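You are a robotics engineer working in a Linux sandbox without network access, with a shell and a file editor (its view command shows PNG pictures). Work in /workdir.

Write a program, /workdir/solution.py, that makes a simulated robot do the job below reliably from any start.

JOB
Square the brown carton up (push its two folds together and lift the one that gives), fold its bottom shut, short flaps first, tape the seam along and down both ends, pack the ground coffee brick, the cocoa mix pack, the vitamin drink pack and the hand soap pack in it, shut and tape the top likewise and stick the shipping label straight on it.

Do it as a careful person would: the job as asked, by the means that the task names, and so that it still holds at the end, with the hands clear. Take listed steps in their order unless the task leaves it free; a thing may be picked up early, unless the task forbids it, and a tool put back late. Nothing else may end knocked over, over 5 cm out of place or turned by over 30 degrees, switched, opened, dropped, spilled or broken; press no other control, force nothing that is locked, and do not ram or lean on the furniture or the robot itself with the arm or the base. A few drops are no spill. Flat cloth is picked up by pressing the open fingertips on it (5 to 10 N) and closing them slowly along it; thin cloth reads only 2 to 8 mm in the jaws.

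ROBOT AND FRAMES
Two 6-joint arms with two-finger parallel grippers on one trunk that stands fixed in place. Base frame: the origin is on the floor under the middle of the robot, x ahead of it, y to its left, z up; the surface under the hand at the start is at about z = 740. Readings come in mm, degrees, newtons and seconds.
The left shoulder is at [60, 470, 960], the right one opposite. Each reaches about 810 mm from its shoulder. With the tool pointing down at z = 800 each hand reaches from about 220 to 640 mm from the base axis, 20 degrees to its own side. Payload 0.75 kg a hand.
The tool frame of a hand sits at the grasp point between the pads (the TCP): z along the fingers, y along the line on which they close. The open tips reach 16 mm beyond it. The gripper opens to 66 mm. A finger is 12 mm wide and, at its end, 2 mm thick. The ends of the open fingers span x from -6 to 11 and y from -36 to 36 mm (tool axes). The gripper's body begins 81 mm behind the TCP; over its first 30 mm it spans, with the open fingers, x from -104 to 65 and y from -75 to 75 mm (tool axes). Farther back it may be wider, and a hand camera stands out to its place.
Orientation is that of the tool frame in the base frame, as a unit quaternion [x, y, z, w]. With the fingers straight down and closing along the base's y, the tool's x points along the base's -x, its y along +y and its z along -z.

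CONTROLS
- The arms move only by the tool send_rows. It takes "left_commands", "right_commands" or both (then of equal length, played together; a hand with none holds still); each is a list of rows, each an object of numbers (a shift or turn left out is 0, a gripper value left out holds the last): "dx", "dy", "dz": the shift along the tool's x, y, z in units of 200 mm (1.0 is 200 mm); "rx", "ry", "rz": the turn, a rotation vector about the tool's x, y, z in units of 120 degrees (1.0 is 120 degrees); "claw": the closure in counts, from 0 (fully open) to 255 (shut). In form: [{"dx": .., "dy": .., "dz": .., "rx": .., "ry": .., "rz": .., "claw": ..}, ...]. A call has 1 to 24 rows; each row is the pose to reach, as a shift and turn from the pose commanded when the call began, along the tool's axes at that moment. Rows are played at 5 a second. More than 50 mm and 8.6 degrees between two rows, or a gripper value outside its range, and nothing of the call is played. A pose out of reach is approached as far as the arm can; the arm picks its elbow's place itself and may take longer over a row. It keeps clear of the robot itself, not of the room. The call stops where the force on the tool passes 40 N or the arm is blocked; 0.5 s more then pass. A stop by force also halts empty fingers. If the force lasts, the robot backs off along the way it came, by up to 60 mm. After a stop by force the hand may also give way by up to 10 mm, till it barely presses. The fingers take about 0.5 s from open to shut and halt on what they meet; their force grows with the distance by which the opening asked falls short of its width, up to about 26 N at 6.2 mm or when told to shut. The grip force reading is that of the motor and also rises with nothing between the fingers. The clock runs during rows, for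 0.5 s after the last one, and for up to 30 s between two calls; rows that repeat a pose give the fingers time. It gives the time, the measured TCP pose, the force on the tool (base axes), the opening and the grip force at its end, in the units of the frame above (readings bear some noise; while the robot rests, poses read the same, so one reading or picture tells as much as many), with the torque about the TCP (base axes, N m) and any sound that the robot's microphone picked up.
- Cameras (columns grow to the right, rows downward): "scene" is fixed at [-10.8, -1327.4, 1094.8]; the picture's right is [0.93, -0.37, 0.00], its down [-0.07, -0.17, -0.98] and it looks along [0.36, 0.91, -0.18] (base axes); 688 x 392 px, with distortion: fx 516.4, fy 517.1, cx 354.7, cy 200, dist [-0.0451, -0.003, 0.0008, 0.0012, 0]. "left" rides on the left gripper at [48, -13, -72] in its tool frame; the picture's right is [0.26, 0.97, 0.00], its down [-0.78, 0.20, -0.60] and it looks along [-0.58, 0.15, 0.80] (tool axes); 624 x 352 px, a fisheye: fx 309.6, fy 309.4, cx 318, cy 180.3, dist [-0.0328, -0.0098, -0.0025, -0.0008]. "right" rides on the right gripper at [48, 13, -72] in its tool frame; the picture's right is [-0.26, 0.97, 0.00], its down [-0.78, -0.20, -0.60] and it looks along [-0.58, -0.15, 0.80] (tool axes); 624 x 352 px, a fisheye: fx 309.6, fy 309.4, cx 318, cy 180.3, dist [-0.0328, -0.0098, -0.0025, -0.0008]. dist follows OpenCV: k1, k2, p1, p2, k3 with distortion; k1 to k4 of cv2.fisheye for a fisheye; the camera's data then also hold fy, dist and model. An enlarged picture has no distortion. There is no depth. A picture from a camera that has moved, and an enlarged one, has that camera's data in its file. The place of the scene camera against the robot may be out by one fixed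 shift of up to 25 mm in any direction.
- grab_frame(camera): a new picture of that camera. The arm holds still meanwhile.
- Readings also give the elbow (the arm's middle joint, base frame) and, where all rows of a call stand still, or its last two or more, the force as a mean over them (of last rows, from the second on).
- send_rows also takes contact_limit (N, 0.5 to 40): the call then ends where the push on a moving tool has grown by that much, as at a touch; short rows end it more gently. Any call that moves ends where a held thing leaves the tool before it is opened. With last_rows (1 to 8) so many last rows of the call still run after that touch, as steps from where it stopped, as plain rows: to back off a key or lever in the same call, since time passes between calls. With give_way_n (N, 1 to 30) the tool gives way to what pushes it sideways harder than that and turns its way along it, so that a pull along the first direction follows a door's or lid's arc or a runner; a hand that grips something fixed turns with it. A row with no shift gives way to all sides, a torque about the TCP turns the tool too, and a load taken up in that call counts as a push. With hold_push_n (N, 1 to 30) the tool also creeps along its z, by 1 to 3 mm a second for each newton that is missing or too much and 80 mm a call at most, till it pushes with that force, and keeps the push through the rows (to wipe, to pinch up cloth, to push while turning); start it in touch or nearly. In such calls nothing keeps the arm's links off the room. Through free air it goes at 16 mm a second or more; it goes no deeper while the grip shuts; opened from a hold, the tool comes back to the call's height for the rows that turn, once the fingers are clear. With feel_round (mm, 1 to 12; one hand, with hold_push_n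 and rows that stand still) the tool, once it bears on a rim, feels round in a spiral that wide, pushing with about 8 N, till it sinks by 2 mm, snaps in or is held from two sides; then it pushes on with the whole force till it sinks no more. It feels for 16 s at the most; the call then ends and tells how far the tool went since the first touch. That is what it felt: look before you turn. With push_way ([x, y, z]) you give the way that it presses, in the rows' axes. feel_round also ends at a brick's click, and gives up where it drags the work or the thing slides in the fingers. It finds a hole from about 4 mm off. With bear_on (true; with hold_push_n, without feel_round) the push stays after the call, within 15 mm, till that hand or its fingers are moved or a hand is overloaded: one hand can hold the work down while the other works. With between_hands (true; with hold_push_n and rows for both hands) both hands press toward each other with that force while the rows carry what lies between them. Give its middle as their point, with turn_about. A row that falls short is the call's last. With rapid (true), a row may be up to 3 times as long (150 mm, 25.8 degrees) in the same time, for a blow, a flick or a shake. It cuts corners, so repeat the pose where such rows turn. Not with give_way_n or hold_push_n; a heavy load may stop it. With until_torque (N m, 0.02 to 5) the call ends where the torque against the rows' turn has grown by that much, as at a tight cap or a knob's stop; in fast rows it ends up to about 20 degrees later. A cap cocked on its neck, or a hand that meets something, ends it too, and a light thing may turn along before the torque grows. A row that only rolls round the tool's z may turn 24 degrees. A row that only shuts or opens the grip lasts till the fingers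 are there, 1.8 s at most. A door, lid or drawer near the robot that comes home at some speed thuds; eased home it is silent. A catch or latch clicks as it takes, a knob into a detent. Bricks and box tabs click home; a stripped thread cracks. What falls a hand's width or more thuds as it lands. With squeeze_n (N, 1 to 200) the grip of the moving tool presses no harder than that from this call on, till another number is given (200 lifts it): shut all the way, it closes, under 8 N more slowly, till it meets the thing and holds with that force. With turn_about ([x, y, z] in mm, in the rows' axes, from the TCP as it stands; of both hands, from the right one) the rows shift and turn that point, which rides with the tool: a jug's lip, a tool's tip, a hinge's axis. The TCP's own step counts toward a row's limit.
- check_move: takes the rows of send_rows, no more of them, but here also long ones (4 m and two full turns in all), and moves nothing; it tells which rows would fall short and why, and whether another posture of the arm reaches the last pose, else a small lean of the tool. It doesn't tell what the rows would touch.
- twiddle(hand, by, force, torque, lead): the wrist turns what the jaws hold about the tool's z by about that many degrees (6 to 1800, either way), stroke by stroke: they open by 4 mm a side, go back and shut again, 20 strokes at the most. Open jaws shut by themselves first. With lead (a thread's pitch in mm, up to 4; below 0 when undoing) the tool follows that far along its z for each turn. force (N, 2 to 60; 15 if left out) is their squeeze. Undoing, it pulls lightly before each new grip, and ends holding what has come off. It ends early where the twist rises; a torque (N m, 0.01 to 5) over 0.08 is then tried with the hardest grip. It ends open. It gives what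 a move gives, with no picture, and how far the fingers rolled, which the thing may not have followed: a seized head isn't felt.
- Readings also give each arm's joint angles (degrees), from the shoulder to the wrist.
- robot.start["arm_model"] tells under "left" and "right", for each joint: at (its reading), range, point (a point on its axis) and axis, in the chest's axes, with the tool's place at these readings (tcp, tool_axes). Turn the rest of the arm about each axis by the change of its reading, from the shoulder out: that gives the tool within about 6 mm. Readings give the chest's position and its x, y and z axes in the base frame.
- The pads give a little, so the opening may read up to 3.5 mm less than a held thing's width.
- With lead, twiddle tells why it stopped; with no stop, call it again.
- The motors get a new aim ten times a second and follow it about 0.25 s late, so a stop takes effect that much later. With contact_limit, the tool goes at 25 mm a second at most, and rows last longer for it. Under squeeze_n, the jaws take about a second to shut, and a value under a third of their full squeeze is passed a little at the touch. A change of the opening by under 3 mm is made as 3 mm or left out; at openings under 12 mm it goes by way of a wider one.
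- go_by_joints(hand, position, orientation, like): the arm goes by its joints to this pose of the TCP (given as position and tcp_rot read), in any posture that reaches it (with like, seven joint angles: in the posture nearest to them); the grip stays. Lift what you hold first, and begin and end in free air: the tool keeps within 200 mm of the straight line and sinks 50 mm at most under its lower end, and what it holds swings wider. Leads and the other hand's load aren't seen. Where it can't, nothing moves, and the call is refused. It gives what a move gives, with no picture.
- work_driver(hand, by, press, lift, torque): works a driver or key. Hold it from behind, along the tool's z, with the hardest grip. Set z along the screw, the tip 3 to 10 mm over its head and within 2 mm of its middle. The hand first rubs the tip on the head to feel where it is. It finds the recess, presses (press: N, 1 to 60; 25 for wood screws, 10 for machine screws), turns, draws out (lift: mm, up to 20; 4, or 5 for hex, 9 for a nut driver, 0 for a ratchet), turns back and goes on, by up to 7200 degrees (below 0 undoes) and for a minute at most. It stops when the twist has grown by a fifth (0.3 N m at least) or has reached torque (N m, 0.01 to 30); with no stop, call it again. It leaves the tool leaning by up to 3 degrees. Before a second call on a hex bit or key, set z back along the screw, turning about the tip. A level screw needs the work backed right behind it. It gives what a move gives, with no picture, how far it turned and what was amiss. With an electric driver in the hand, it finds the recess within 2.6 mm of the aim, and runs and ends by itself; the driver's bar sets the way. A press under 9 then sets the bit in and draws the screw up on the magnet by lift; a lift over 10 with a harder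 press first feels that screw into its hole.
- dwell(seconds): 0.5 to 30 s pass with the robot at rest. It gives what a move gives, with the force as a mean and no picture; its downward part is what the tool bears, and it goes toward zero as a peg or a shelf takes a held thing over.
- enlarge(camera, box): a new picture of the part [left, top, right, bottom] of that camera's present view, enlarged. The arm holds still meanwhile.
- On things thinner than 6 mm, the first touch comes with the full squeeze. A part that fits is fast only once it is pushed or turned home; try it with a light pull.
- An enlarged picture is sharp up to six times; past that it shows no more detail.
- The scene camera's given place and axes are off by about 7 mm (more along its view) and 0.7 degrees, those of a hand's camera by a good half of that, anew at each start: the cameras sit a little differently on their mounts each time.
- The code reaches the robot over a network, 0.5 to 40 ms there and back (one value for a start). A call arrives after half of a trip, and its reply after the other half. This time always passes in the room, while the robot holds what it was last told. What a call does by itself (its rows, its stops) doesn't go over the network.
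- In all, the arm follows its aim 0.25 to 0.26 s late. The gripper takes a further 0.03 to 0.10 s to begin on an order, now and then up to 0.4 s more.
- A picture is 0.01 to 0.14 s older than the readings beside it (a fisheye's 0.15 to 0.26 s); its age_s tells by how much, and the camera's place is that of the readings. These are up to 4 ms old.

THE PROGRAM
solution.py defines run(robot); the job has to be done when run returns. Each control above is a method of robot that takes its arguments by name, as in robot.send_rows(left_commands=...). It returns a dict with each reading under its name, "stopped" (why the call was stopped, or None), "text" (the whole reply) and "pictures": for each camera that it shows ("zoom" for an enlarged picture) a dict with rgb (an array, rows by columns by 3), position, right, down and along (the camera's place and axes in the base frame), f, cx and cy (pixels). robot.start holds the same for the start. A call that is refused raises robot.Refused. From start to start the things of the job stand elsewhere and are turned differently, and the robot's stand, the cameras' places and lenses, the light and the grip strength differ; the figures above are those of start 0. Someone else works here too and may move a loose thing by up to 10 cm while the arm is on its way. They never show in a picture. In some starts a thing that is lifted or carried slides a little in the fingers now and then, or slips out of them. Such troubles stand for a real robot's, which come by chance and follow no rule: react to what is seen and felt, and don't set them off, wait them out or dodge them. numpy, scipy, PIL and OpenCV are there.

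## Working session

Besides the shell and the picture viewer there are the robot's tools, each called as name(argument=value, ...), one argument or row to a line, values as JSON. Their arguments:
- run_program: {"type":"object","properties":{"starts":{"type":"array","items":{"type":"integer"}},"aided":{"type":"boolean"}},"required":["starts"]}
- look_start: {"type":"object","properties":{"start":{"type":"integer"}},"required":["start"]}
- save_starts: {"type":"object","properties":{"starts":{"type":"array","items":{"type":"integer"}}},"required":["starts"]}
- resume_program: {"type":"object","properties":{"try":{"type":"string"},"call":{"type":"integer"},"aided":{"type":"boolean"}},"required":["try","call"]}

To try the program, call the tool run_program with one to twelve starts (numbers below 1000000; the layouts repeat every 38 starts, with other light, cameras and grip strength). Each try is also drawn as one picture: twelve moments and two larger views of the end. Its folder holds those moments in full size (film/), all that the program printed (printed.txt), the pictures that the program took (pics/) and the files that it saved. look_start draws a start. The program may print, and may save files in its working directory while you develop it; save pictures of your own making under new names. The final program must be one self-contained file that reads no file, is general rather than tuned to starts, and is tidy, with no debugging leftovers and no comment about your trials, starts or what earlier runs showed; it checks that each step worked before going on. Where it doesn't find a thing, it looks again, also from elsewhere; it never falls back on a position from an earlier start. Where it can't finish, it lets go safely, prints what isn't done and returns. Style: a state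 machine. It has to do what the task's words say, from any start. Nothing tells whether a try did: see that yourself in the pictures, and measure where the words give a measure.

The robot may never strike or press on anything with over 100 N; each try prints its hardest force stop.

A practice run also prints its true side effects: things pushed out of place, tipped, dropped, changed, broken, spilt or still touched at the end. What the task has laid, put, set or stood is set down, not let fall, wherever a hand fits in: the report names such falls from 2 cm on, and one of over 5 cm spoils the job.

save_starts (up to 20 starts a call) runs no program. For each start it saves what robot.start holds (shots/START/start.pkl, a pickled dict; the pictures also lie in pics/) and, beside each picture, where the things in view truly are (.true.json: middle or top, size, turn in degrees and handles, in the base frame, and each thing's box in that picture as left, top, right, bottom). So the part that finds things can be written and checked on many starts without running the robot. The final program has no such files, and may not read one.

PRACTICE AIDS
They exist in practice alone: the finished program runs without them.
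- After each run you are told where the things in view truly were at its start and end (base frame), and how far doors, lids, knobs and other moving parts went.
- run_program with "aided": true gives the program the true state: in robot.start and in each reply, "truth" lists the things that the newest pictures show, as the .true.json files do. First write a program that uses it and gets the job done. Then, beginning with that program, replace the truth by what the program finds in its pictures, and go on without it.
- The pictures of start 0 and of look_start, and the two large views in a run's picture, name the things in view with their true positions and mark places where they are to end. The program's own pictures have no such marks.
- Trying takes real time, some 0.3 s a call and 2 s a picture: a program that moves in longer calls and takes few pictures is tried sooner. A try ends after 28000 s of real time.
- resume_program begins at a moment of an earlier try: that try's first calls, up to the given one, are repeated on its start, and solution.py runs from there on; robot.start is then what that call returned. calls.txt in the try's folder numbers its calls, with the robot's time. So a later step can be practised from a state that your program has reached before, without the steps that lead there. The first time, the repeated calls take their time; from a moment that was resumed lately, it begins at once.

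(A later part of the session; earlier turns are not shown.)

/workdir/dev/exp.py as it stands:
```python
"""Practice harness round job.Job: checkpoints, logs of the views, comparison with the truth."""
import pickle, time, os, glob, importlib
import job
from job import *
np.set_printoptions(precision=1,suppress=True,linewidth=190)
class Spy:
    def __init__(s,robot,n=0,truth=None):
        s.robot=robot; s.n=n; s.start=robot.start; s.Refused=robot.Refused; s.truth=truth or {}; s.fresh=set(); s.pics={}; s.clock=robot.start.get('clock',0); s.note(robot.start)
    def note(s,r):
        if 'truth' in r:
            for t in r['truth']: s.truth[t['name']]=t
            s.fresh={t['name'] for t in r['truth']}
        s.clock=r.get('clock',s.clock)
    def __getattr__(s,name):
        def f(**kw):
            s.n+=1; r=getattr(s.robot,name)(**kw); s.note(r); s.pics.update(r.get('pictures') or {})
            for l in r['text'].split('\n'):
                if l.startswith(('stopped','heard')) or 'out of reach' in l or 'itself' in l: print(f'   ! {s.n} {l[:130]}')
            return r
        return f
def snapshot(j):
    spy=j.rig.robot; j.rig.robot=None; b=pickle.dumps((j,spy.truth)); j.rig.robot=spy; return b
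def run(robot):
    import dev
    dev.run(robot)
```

```bash
cd /workdir && ls && cat dev/cfg.py && cat dev/trial.py && cat solution.py && cat build.sh && wc -l src/*.py
```

```text
an
build.sh
dev
dry.py
old
pics
runs
sh.sh
sheet.py
shots
showtrue.py
solution.py
src
start0
vs.sh
STOP=('RECOVER','TAPE_SEAM'); TRACE=('TAPE_SEAM',); HELP=False; START=13; PICS=None; FINE=0
from exp import *
def patch(Dev):
    def trace(s,steps):
        spy=s.rig.robot; a=s.rig[RIGHT]
        t=spy.truth['red tape gun']; M=inv(a.tool()); c,hd=at(M,t['centre']),at(M,t['handles'][0]); d=unit((c-hd)*(1,0,1))
        if norm(hd)>140: return
        s.say('t%.1f gun z %.0f'%(spy.clock,t['centre'][2]),'pivot %.0f along %.0f depth %.0f'%(np.degrees(np.arctan2(d[2],d[0]))-30,-hd@d,hd[0]*d[2]-hd[2]*d[0]),'y %.0f %.0f'%(c[1],hd[1]),'w',a.width,'tcp',a.tool()[:3,3].round(),'lag',a.lag().round(),'F',a.force.round(),'red tape gun' in spy.fresh, t['handles'][0])
    Dev.trace=trace
import sys
sys.path.insert(0,'/workdir/dev')
def run(robot):
    import exp, contextlib, traceback
    with open('out.txt','w') as f, contextlib.redirect_stdout(f):
        try: exp.run(robot)
        except Exception: print(traceback.format_exc()[-900:])
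#!/bin/bash
cd /workdir; cat src/[a-z]_*.py > dev/job.py; python3 -c "import ast;ast.parse(open('/workdir/dev/job.py').read())"; wc -l dev/job.py
   284 src/a_geometry.py
   265 src/b_things.py
   334 src/c_rig.py
   437 src/d_sight.py
   190 src/e_ways.py
   212 src/f_job.py
   244 src/g_plan.py
   447 src/h_skills.py
   348 src/i_job.py
  2761 total
```

```bash
cd /workdir && cat src/i_job.py
```

```text
# ---------------------------------------------------------------------------------------------
# The state machine
# ---------------------------------------------------------------------------------------------

class State(Enum):
    LOOK_ROUND = auto()
    MAKE_ROOM = auto()
    SLIDE_CARTON = auto()
    SQUARE_UP = auto()
    CHECK_SQUARE = auto()
    STAND_UP = auto()
    SPREAD_FLAPS = auto()
    FOLD_SHORT_FLAPS = auto()
    FOLD_LONG_FLAPS = auto()
    FETCH_GUN = auto()
    TAPE_SEAM = auto()
    PUT_GUN_BACK = auto()
    CHECK_TAPE = auto()
    TURN_OVER = auto()
    CHECK_TURN = auto()
    CHECK_PACKS = auto()
    FETCH_PACK = auto()
    STOW_PACK = auto()
    CLEAR_WAY = auto()
    FETCH_LABEL = auto()
    STICK_LABEL = auto()
    PRESS_LABEL = auto()
    RECOVER = auto()
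    GIVE_UP = auto()
    DONE = auto()


# Where the job is taken up again after trouble, if not in the state that had it.
FALLBACK = {State.SQUARE_UP: State.CHECK_SQUARE, State.STAND_UP: State.CHECK_SQUARE,
            State.FOLD_LONG_FLAPS: State.FOLD_SHORT_FLAPS, State.FETCH_GUN: State.PUT_GUN_BACK,
            State.TAPE_SEAM: State.PUT_GUN_BACK, State.TURN_OVER: State.CHECK_TURN,
            State.FETCH_PACK: State.CHECK_PACKS, State.STOW_PACK: State.CHECK_PACKS, State.FETCH_LABEL: State.CLEAR_WAY}
FAULTS = Trouble, ValueError, LookupError, ArithmeticError
MOST_TROUBLES, MOST_VISITS, MOST_TAPE_PASSES = 5, 30, 4
END_UP = {"upturned": "bottom", "upright": "top"}


class Job(Worker):
    """Each state has a method of its name, which returns the next state."""

    def __init__(self, robot):
        super().__init__(robot)
        self.state = self.resume = State.LOOK_ROUND
        self.visits, self.troubles, self.passes = Counter(), Counter(), Counter()
        self.gun_place = None
        self.undone = ["squaring the carton up", "taping the bottom", *(f"packing the {pack.name}" for pack in self.packs),
                       "taping the top", "sticking the label on"]

    def run(self):
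        while self.state is not State.DONE:
            self.visits[self.state] += 1
            try:
                if self.visits[self.state] > MOST_VISITS:
                    self.state = State.GIVE_UP
                self.state = self.step()
            except FAULTS as trouble:
                print(f"{self.state.name}: {trouble}")
                if not isinstance(trouble, Trouble): import traceback; print(traceback.format_exc()) #DEV
                self.troubles[self.state] += 1
                if self.state is not State.RECOVER:
                    self.resume = FALLBACK.get(self.state, self.state)
                self.state = State.RECOVER if self.troubles[self.state] < MOST_TROUBLES else State.GIVE_UP
        print("Not done: " + ", ".join(self.undone) if self.undone else "The job is done.")

    def step(self):
        return getattr(self, self.state.name.lower())()

    def tick_off(self, task):
        self.undone = [other_task for other_task in self.undone if other_task != task]

    def note_gun_place(self):
        """The gun is to go back to where it lies now, in line with the jaws that take it."""
        self.gun_place = self.gun.frame() @ self.gun_grip(self.gun.frame()) @ inv(GUN_GRIP)

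    def gun_in_place(self):
        return np.less(gap_between(self.gun.frame(), self.gun_place), (25, 12)).all()

    def recover(self):
        for side in (RIGHT, LEFT):
            self.free_hand(side)
        for side in SIDES:
            self.rig.wake(side)
        held = self.rig[LEFT].held
        if held and held.thing in self.packs:
            self.set_down(held.thing, held.thing.frame())
        self.rest(*(side for side in SIDES if not self.rig[side].held))
        return self.resume

    def give_up(self):
        for side in (RIGHT, LEFT):
            with contextlib.suppress(*FAULTS):
                self.free_hand(side)
                held = self.rig[side].held
                if held and held.thing in self.things():
                    self.set_down(held.thing, self.gun_place if held.thing is self.gun else held.thing.frame())
                self.rest(side)
        return State.DONE

    def look_round(self):
        for side in SIDES:
            self.rig.wake(side)
        self.survey()
        self.note_gun_place()
        self.choose_spots()
        self.rest(RIGHT)
        return State.MAKE_ROOM

    def make_room(self):
        """Parks the packs that lie where the carton is to be worked on."""
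        for pack in self.packs:
            if not pack.sure:
                self.locate(pack, LEFT)
        zones = self.work_zones()
        waiting = [pack for pack in self.packs if pack.moves < 1 and clearance(skin(pack.boxes(), 15), zones) < -6]
        if not waiting:
            self.rest(LEFT)
            return State.SLIDE_CARTON
        pack, grip, spot = self.next_to_park(waiting) or (waiting[0], None, None)
        if grip is None:
            self.nudge(pack)
        elif self.take(pack, grip):
            self.set_down(pack, pack.frame(spot))
            pack.moves += 1
        return State.MAKE_ROOM

    def slide_carton(self):
        """Slides the flat carton to the squaring spot: one hand shifts it, two hands turn it."""
        carton = self.carton
        self.locate(carton, RIGHT)
        _, shifted, turned, goal = self.slide_plan()
        turn, far = wrap(turned.values[2] - carton.values[2]), norm(shifted.middle() - carton.middle()) > 30
        if abs(turn) < 1 and norm(goal.middle() - carton.middle()) < 12:
            return State.SQUARE_UP
        if abs(turn) < 1 or far:
            stages, points = [carton, shifted, goal if abs(turn) < 1 else shifted], {RIGHT: vec(10, 0, 8)}
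        else:
            angles = np.linspace(0, np.clip(turn, -65, 65), 6)[1:]
            stages = [carton] + [carton.centred(shifted.middle(), carton.values[2] + angle) for angle in angles]
            points = turning_points(carton, stages[-1])
        self.drag({side: drag_ways(side, [at(stage.frame(), point) for stage in stages]) for side, point in points.items()}, 8)
        carton.values = stages[-1].values
        self.rest(LEFT)
        return State.SLIDE_CARTON

    def square_up(self):
        carton = self.carton
        wall = 2 if carton.stance == "flat" else carton.values[Carton.WALL]
        self.meet_folds(wall, (0, -1, 1)[(self.visits[self.state] - 1) % 3])
        self.push_open(wall)
        self.lean_over()
        return State.CHECK_SQUARE

    def check_square(self):
        carton = self.carton
        spot = carton.values[:3] if carton.lies() else self.squaring_spot
        self.inspect(*(carton.moved(spot, stance, wall, [0] * 4)
                       for stance, wall in (("tube", 84), ("tube", 55), ("tube", 28), ("flat", 2))))
        if carton.stance == "flat":
            return State.SLIDE_CARTON
        if carton.lies() and carton.values[Carton.WALL] < 68:
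            return State.SQUARE_UP
        self.tick_off("squaring the carton up")
        return State.STAND_UP if carton.lies() else State.SPREAD_FLAPS

    def stand_up(self):
        self.quarter_turn()
        return State.CHECK_SQUARE

    def spread_flaps(self):
        """Draws the standing carton to where it is to be packed or shut, and spreads its long flaps."""
        self.inspect()
        packing = self.carton.stance == "upright" and not all(pack.packed() for pack in self.packs)
        self.spread_at(self.packing_spot if packing else self.closing_spot)
        self.rest(LEFT)
        return State.CHECK_PACKS if packing else State.FOLD_SHORT_FLAPS

    def fold_short_flaps(self):
        carton = self.carton
        self.inspect(*(carton.moved(carton.values[:3], flaps=(70, 70, *long_flaps))
                       for long_flaps in ((-32, -32), (-32, 48), (48, 48)) if carton.values[Carton.RIGHT_FLAP] > 0))
        raised = [flap for flap in (Carton.FAR, Carton.NEAR) if carton.values[flap] < 50]
        displaced = norm(carton.values[:2] - self.closing_spot[:2]) > 30 or abs(carton.values[Carton.WALL] - 90) > 8
        if displaced and min(carton.values[Carton.LEFT_FLAP:]) < 0 or raised and max(carton.values[Carton.LEFT_FLAP:]) > 0:
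            return State.SPREAD_FLAPS
        if not raised:
            return State.FOLD_LONG_FLAPS
        self.fold_short(raised[0])
        return State.FOLD_SHORT_FLAPS

    def fold_long_flaps(self):
        carton = self.carton
        self.rest(RIGHT)
        shorts_free = carton.values[Carton.LEFT_FLAP] < 20
        if shorts_free:
            self.hold_shorts()
        self.fold_long(RIGHT)
        if shorts_free:
            self.withdraw([LEFT], 90, 15)
        self.fold_long(LEFT)
        self.leave_flap(LEFT)
        carton.values[Carton.LEFT_FLAP] = 50
        self.span_seam()
        self.leave_flap(RIGHT)
        return State.FETCH_GUN

    def fetch_gun(self):
        self.inspect()
        self.locate(self.gun, RIGHT)
        if not self.gun_in_place():
            self.note_gun_place()
        self.take_gun()
        if self.rig[RIGHT].held and not self.gun_sits_well():
            self.set_down(self.gun, self.gun_place)
        return State.TAPE_SEAM if self.rig[RIGHT].held else State.FETCH_GUN

    def tape_seam(self):
        self.passes[self.carton.stance] += 1
        self.tape_far_end()
        self.tape_near_end()
        self.rest(LEFT)
        return State.PUT_GUN_BACK

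    def put_gun_back(self):
        if self.rig[RIGHT].held:
            self.rig[RIGHT].held.values[:] = 0
            self.gun_sits_well()
            self.set_down(self.gun, self.gun_place)
        self.locate(self.gun, RIGHT)
        if self.gun_in_place():
            return State.CHECK_TAPE
        self.take_gun()
        return State.PUT_GUN_BACK

    def check_tape(self):
        """Goes on if the tape is whole. If not, the seam is taped again."""
        carton = self.carton
        self.inspect(carton.moved(carton.values[:3], flaps=(80, 80, 48, 48)))
        if max(carton.values[Carton.LEFT_FLAP:]) < 75:
            return State.FOLD_LONG_FLAPS
        carton.values[Carton.FAR:] = 90
        gaps = self.tape_gaps()
        if not gaps:
            self.tick_off(f"taping the {END_UP[carton.stance]}")
        elif self.passes[carton.stance] < MOST_TAPE_PASSES:
            print("The tape has a gap at the " + " and the ".join(gaps))
            self.rest(RIGHT)
            self.span_seam()
            return State.FETCH_GUN
        return State.TURN_OVER if carton.stance == "upturned" else State.CLEAR_WAY

    def turn_over(self):
        self.half_turn()
        self.rest(LEFT)
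        return State.CHECK_TURN

    def check_turn(self):
        carton = self.carton
        self.inspect(*(carton.moved(carton.values[:3], stance, flaps=[angle] * 4)
                       for stance, angle in (("upright", 0), ("upturned", 90)) if stance != carton.stance))
        return State.SPREAD_FLAPS if carton.stance == "upright" else State.TURN_OVER

    def check_packs(self):
        self.inspect()
        self.look_inside()
        self.rest(RIGHT)
        for pack in self.packs:
            if pack.packed():
                self.tick_off(f"packing the {pack.name}")
        displaced = norm(self.carton.values[:2] - self.packing_spot[:2]) > 35
        return State.SPREAD_FLAPS if displaced or all(pack.packed() for pack in self.packs) else State.FETCH_PACK

    def fetch_pack(self):
        pack = next(pack for pack in self.packs if not pack.packed())
        if not pack.sure:
            self.locate(pack, LEFT)
        grip = self.packing_grip(pack)
        if grip is None:
            self.nudge(pack)
            self.rest(LEFT)
            return State.CHECK_PACKS
        return State.STOW_PACK if self.take(pack, grip) else State.FETCH_PACK

    def stow_pack(self):
        self.inspect()
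        self.rest(RIGHT)
        self.stow(self.rig[LEFT].held.thing)
        self.rest(LEFT)
        return State.CHECK_PACKS

    def clear_way(self):
        """Draws the carton aside if it stands in the left hand's way to the label."""
        carton = self.carton
        self.inspect()
        self.rest(RIGHT)
        self.locate(self.feeder, LEFT)
        spot = self.labelling_spot()
        if norm(spot - carton.values[:3]) < 1 or self.visits[self.state] > 3:
            return State.FETCH_LABEL
        self.rest(LEFT)
        self.drag({RIGHT: [[top_press(RIGHT, at(stage.mouth(), 2 * Z), 10) for stage in (carton, carton.moved(spot))]]}, 12)
        carton.values[:3] = spot
        return State.CLEAR_WAY

    def fetch_label(self):
        self.peel_label()
        return State.STICK_LABEL

    def stick_label(self):
        arm = self.rig[LEFT]
        if not arm.held:
            return State.PRESS_LABEL
        self.approach(LEFT, [sticking_way(self.carton, inv(arm.held.taken))], step=24)
        self.rig.settle(LEFT)
        for height in (230, 300):
            self.gaze(RIGHT, arm.held.landmarks(), [vec(x, y, height) for x in (0, 50, 100) for y in (-40, -90)])
            arm.held.values[:] = 0
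            if self.measure(arm.held, self.look(RIGHT), (20, 12, 7, 4, 3)) > FITS:
                self.lay_label()
                self.rest(LEFT)
                return State.PRESS_LABEL
        arm.held, self.feeder.has_label = None, True
        self.rest(LEFT)
        return State.CLEAR_WAY

    def press_label(self):
        """Presses the label on all over, and checks that it lies straight."""
        carton = self.carton
        self.dab_label([(along, across) for along in (38, 0, -38) for across in (-20, 20)], 8)
        self.withdraw([RIGHT], 0, 40)
        self.inspect()
        label = Label(carton.label_place())
        self.gaze(RIGHT, label.landmarks(), [vec(x, y, 260) for x in (0, -50, 50) for y in (-40, -90)])
        found = self.measure(label, self.look(RIGHT), (20, 12, 7, 4, 3)) > FITS
        if found and np.less(gap_between(label.frame(), carton.label_place()), (15, 5)).all():
            self.tick_off("sticking the label on")
        self.rest(RIGHT)
        return State.DONE


def run(robot):
    Job(robot).run()
```

```bash
cd /workdir && cat dev/exp.py dev/dev.py && cat an/sum.py && ls runs | tail -20
```

```text
"""Practice harness round job.Job: checkpoints, logs of the views, comparison with the truth."""
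import pickle, time, os, glob, importlib
import job
from job import *
np.set_printoptions(precision=1,suppress=True,linewidth=190)
class Spy:
    def __init__(s,robot,n=0,truth=None):
        s.robot=robot; s.n=n; s.start=robot.start; s.Refused=robot.Refused; s.truth=truth or {}; s.fresh=set(); s.pics={}; s.clock=robot.start.get('clock',0); s.note(robot.start)
    def note(s,r):
        if 'truth' in r:
            for t in r['truth']: s.truth[t['name']]=t
            s.fresh={t['name'] for t in r['truth']}
        s.clock=r.get('clock',s.clock)
    def __getattr__(s,name):
        def f(**kw):
            s.n+=1; r=getattr(s.robot,name)(**kw); s.note(r); s.pics.update(r.get('pictures') or {})
            for l in r['text'].split('\n'):
                if l.startswith(('stopped','heard')) or 'out of reach' in l or 'itself' in l: print(f'   ! {s.n} {l[:130]}')
            return r
        return f
def snapshot(j):
    spy=j.rig.robot; j.rig.robot=None; b=pickle.dumps((j,spy.truth)); j.rig.robot=spy; return b
def run(robot):
    import dev
    dev.run(robot)
from exp import *
import cfg
def true_place(T,t):
    if isinstance(t,Pack): a=T[t.name]; return vec(*a['centre'][:2],a['yaw'])
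    if isinstance(t,Carton): a=T['brown carton']; return vec(*a['centre'][:2],a['yaw'])
    if isinstance(t,(Feeder,Label)): a=T['shipping label']; return vec(*a['centre'][:2],a['yaw']+90)
    a=T['red tape gun']; return vec(*at(flat_pose(*a['centre'][:2],a['yaw']),[142,-51,0])[:2],a['yaw'])
def i_(v): return str(np.round(v).astype(int).tolist()).replace(' ','')
class DevRig(Rig):
    def send(s,steps,options):
        n=len(next(iter(steps.values()))); k=getattr(cfg,'FINE',0) or n
        for i in range(0,n,k):
            try: Rig.send(s,{a:b[i:i+k] for a,b in steps.items()},options)
            finally: DevRig.job.trace(steps)
class Dev(Job):
    def say(s,*a): print(f'  {s.rig.robot.n}',*a,flush=True)
    def look(s,*sides):
        spy=s.rig.robot; V=Job.look(s,*sides)
        meta=[dict(side=v.arm.side,png=cv2.imencode('.png',spy.pics[v.arm.side]['rgb'])[1],f=v.focus[0],fy=v.focus[1],cx=v.middle[0],cy=v.middle[1],dist=v.distortion[-2::-1]) for i,v in enumerate(V)]
        os.makedirs('looks',exist_ok=True); pickle.dump((snapshot(s),meta),open(f'looks/{spy.n:04d}.pkl','wb')); return V
    def measure(s,thing,views,*a,**k):
        v0=thing.values.copy(); ok=Job.measure(s,thing,views,*a,**k); T=s.rig.robot.truth; e=''
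        try:
            if isinstance(thing,Held): e='err'+i_(at(thing.frame(),at(inv(thing.thing.frame()),thing.thing.middle()))-T[thing.name.replace('tape gun','red tape gun')]['centre'])
            elif isinstance(thing,Carton) and s.carton.stance!='flat': return ok
            else: d=thing.values[:3]-true_place(T,thing); d[2]=wrap(d[2],180); e='err'+i_(d)
        except KeyError: pass
        s.say('see',thing.name[:6],('' if ok>FITS else 'BAD ')+'%d/%d'%s.support,i_(thing.values),'by',i_(thing.values-v0),e); return ok
    def true_carton(s):
        T=s.rig.robot.truth; a=T.get('brown carton')
        if not a: return ''
        o=f"T{i_(a['centre'])} yaw {a['yaw']:.0f} tilt {a['tilt']:.0f} "
        o+=' '.join(f"{n.split()[2][0]}{n.split()[3][0].upper()}{v['now']:.0f}" for n,v in sorted(T.items()) if 'now' in v and n.startswith('brown') and abs(v['now'])>.9 and ('wall' not in n or 'left' in n))
        return o
    def zoom(s,P,w=getattr(cfg,"W",80),name=None):
        spy=s.rig.robot; c=pickle.load(open(f'/workdir/shots/{cfg.START}/start.pkl','rb'))['pictures']['scene']; d=P-c['position']; z=d@c['along']
        x,y=c['cx']+c['f']*(d@c['right'])/z,c['cy']+c['f']*(d@c['down'])/z
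        r=spy.robot.enlarge(camera='scene',box=[int(x-w/2),int(y-w*.4),int(x+w/2),int(y+w*.4)]); spy.n+=1
        cv2.imwrite(f'v_{name or spy.n}.png',r['pictures']['zoom']['rgb'][...,::-1])
    def trace(s,steps):
        spy=s.rig.robot
        if s.state.name not in cfg.TRACE: return
        if cfg.PICS and (P:=cfg.PICS(s,steps)) is not None: s.zoom(P)
        F=inv(s.carton.frame() if s.carton.lies() else s.carton.mouth()); o=''
        for k in steps: a=s.rig[k]; o+=f"{k[0]}{i_(at(F@a.tool(),END))} lag{i_(F[:3,:3]@a.lag())} F{i_(F[:3,:3]@a.force)} w{a.width:.0f} "
        h=s.rig[RIGHT].held
        if h and h.name=='tape gun' and s.state.name!='TAPE_SEAM':
            t=spy.truth['red tape gun']; M=inv(s.rig[RIGHT].tool()); c,hd=at(M,t['centre']),at(M,t['handles'][0]); d=unit((c-hd)*(1,0,1))
            s.say('roller gun z %.0f tilt %d'%(t['centre'][2],t['tilt']),'pivot %.0f along %.0f depth %.0f'%(np.degrees(np.arctan2(d[2],d[0]))-30,-hd@d,hd[0]*d[2]-hd[2]*d[0]),'y %.0f %.0f'%(c[1],hd[1]),'w',s.rig[RIGHT].width,'g',i_(10*M[:3,:3]@-Z),'red tape gun' in spy.fresh); return
        if h and h.name=='tape gun' and RIGHT in steps:
            t=spy.truth['red tape gun']; G=h.frame(); c=at(G,[-142,51,0]); e=unit(vec(*t['centre'])-t['handles'][0]); a=unit(c-at(G,[-235,34,0]))
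            R=turn_matrix(np.degrees(np.cross(a,e))); tr=vec(*t['centre'])+R@(G[:3,3]-c)
            tv=s.true_values(); C=s.carton.moved(tv[:3]).mouth(); Ft=inv(C); ar=s.rig[RIGHT]
            s.say('roller',i_(at(F,G[:3,3])),'true',i_(at(Ft,tr)),'tilt %.0f'%np.degrees(np.arctan2(-(R@G[:3,0])[2],(Ft[:3,:3]@R@G[:3,0])[0])),'lag',i_(F[:3,:3]@ar.lag()),'w%.1f'%ar.width,'box',i_(np.r_[at(F,C[:3,3])[:2],tv[2]-s.carton.values[2],spy.truth['brown carton']['centre'][2]%100])); return
        if s.state.name=='STOW_PACK':
            h=s.rig[LEFT].held
            if not h: return
            t=spy.truth[h.name]; tv=s.true_values(); C=s.carton.moved(tv[:3]).frame(); a=s.rig[LEFT]
            s.say('pack',i_(at(inv(s.carton.frame()),h.middle())),'true',i_(at(inv(C),t['centre'])),'tilt',t['tilt'],'yaw',int(wrap(t['yaw']-tv[2],180)),'lag',i_(a.lag()),'F',i_(a.force),'box',i_(tv)); return
        if 'LABEL' in s.state.name:
            t=spy.truth['shipping label']; tv=s.true_values(); L=s.carton.moved(tv[:3]).label_place()
            s.say(o,'label',i_(at(inv(L),t['centre'])),'yaw %.0f tilt %.0f'%(wrap(t['yaw']+90-tv[2],180),t['tilt']),i_(np.array(t['foot_top_z'])-L[2,3]),'box',i_(tv[:3])); return
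        s.say(o,s.true_carton())
    def step(s):
        DevRig.job=s; s.rig.__class__=DevRig
        spy=s.rig.robot; os.makedirs('ck',exist_ok=True); open(f'ck/{spy.n:04d}_{s.state.name}_t{spy.clock:.0f}.pkl','wb').write(snapshot(s))
        print(f'{spy.n} t={spy.clock:.0f} {s.state.name}',flush=True)
        if s.state.name in cfg.STOP and spy.n!=s.first: raise SystemError('stop')
        return Job.step(s)
    def true_values(s):
        T=s.rig.robot.truth; a=T['brown carton']; c=s.carton; th=T['brown carton left wall']['now']
        if c.lies(): return np.r_[a['centre'][:2],a['yaw'],th,0,0,0,0]
        end='top' if c.stance=='upright' else 'bottom'; yaw=wrap(a['yaw'],180); th=180-th if end=='top' else th; sn,cs=sincos(th)
        mid=vec(*a['centre'])-rot(Z,yaw)@vec(75*cs,75*sn+1.8,0); names=('right','left','front','back') if end=='top' else ('left','right','front','back')
        return np.r_[mid[:2],yaw,th,[T.get(f'brown carton {n} {end} flap',{'now':np.nan})['now'] for n in names]]
    def inspect(s,*guesses):
        Job.inspect(s,*guesses); t=s.true_values(); e=np.nan_to_num(s.carton.values-t); e[2]=wrap(e[2],180)
        s.say('insp %.2f'%s.share,s.carton.stance[:5],i_(s.carton.values),'err',i_(e),'' if s.rig.robot.truth['brown carton']['tilt'] in (0,90) else 'tilt %s'%s.rig.robot.truth['brown carton']['tilt'])
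def load_ck(f):
    j,truth=pickle.load(open(f,'rb'))
    nm=f.split('/')[-1][5:].split('_t')[0]
    if '/ck/' in f and nm in State.__members__: j.state=State[nm]
    class R: start=pickle.load(open('/workdir/shots/0/start.pkl','rb'))
    n=Job(R)
    for a,b in [(j,n),(j.rig,n.rig)]+list(zip(j.things(),n.things()))+[(j.rig[k],n.rig[k]) for k in SIDES]:
        for k,v in b.__dict__.items(): a.__dict__.setdefault(k,v)
    if j.packing_spot is None and j.closing_spot is not None:
        keep=j.closing_spot,j.squaring_spot; j.choose_spots(); j.closing_spot,j.squaring_spot=keep
    return j,truth
def run(robot):
    if robot.start.get('clock',0)>0:
        def d(f):
            if abs(int(f.split('_t')[-1][:-4])-robot.start['clock'])>4: return 1e9
            j=pickle.load(open(f,'rb'))[0]; return round(sum(norm(j.rig[k].reported[:3,3]-robot.start[k+'_position']) for k in SIDES),1) if 'left_position' in robot.start else 0
        f=min(sorted(glob.glob('/workdir/runs/*/ck/*'),reverse=True),key=d); j,truth=load_ck(f); print(d(f),end=' ')
        if d(f)>8: raise Exception('no checkpoint')
        print('from',f); j.rig.robot=Spy(robot,int(f.split('/')[-1][:4]),truth); j.visits.clear()
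    else: j=Dev(Spy(robot))
    j.first=j.rig.robot.n
    try: j.run()
    except SystemError: pass
import trial
if hasattr(trial,'patch'): trial.patch(Dev)
def halt(*a,**k): raise SystemError('halt')
for n in getattr(cfg,'HALT',()): setattr(Dev,n,halt)
import sys,glob,re
runs=sorted(glob.glob('/workdir/runs/*')); n=sys.argv[1] if len(sys.argv)>1 else runs[-1].split('/')[-1][:3]
for d in [r for r in runs if r.split('/')[-1].startswith(n)]:
    o=[]; st=''; seq=[]
    for l in open(d+'/out.txt').read().split('\n'):
        m=re.match(r'(\d+) t=(\d+) (\w+)',l)
        if m: st=l; seq.append(m); continue
        if 'rip' in l or 'snap' in l or not l.strip(): continue
        if re.match(r'\s+\d+ [lr]\[',l) or 'roller' in l[:16] or l.startswith('   gains') or l.startswith('   aim') or l.startswith('   lag') or l.startswith('   inside'): continue
        if re.match(r'\s+\d+ see',l):
            e=re.search(r'err\[(.*)\]',l); big=e and max(abs(int(x)) for x in e[1].split(','))>9
            if 'tape g' in l and 'PUT_GUN' in st and 'BAD' in l: continue
            if 'BAD' not in l and not big: continue
            l=re.sub(r' \[.*by',' by',l)
        if re.match(r'\s+\d+ insp',l):
            e=[abs(int(x)) for x in re.search(r'err \[(.*)\]',l)[1].split(',')]
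            if max(e[:2])<13 and max(e[2:4])<6 and max(e[4:])<13 and 'tilt' not in l: continue
        if st: o.append('['+st+']'); st=''
        o.append(l.strip()[:150])
    c={}
    for m in seq: c[m[3]]=c.get(m[3],0)+1
    print('==',d.split('/')[-1],'calls',seq[-1][1],'t',seq[-1][2],' '.join(f'{k[:9].lower()}{v}' for k,v in c.items() if k in('MAKE_ROOM','SLIDE_CARTON','SQUARE_UP','TAPE_SEAM','FETCH_PACK','RECOVER','FOLD_SHORT_FLAPS','CLEAR_WAY','TURN_OVER')))
    print('\n'.join('  '+x for x in o[:int(sys.argv[2]) if len(sys.argv)>2 else 25]))
100_start10
101_start10
102_start10
103_start10
104_start11
105_start10
106_start1
107_start1
108_start1
109_start2
110_start13
110_start14
110_start15
110_start16
110_start17
110_start18
110_start19
110_start43
111_start13
112_start13
```

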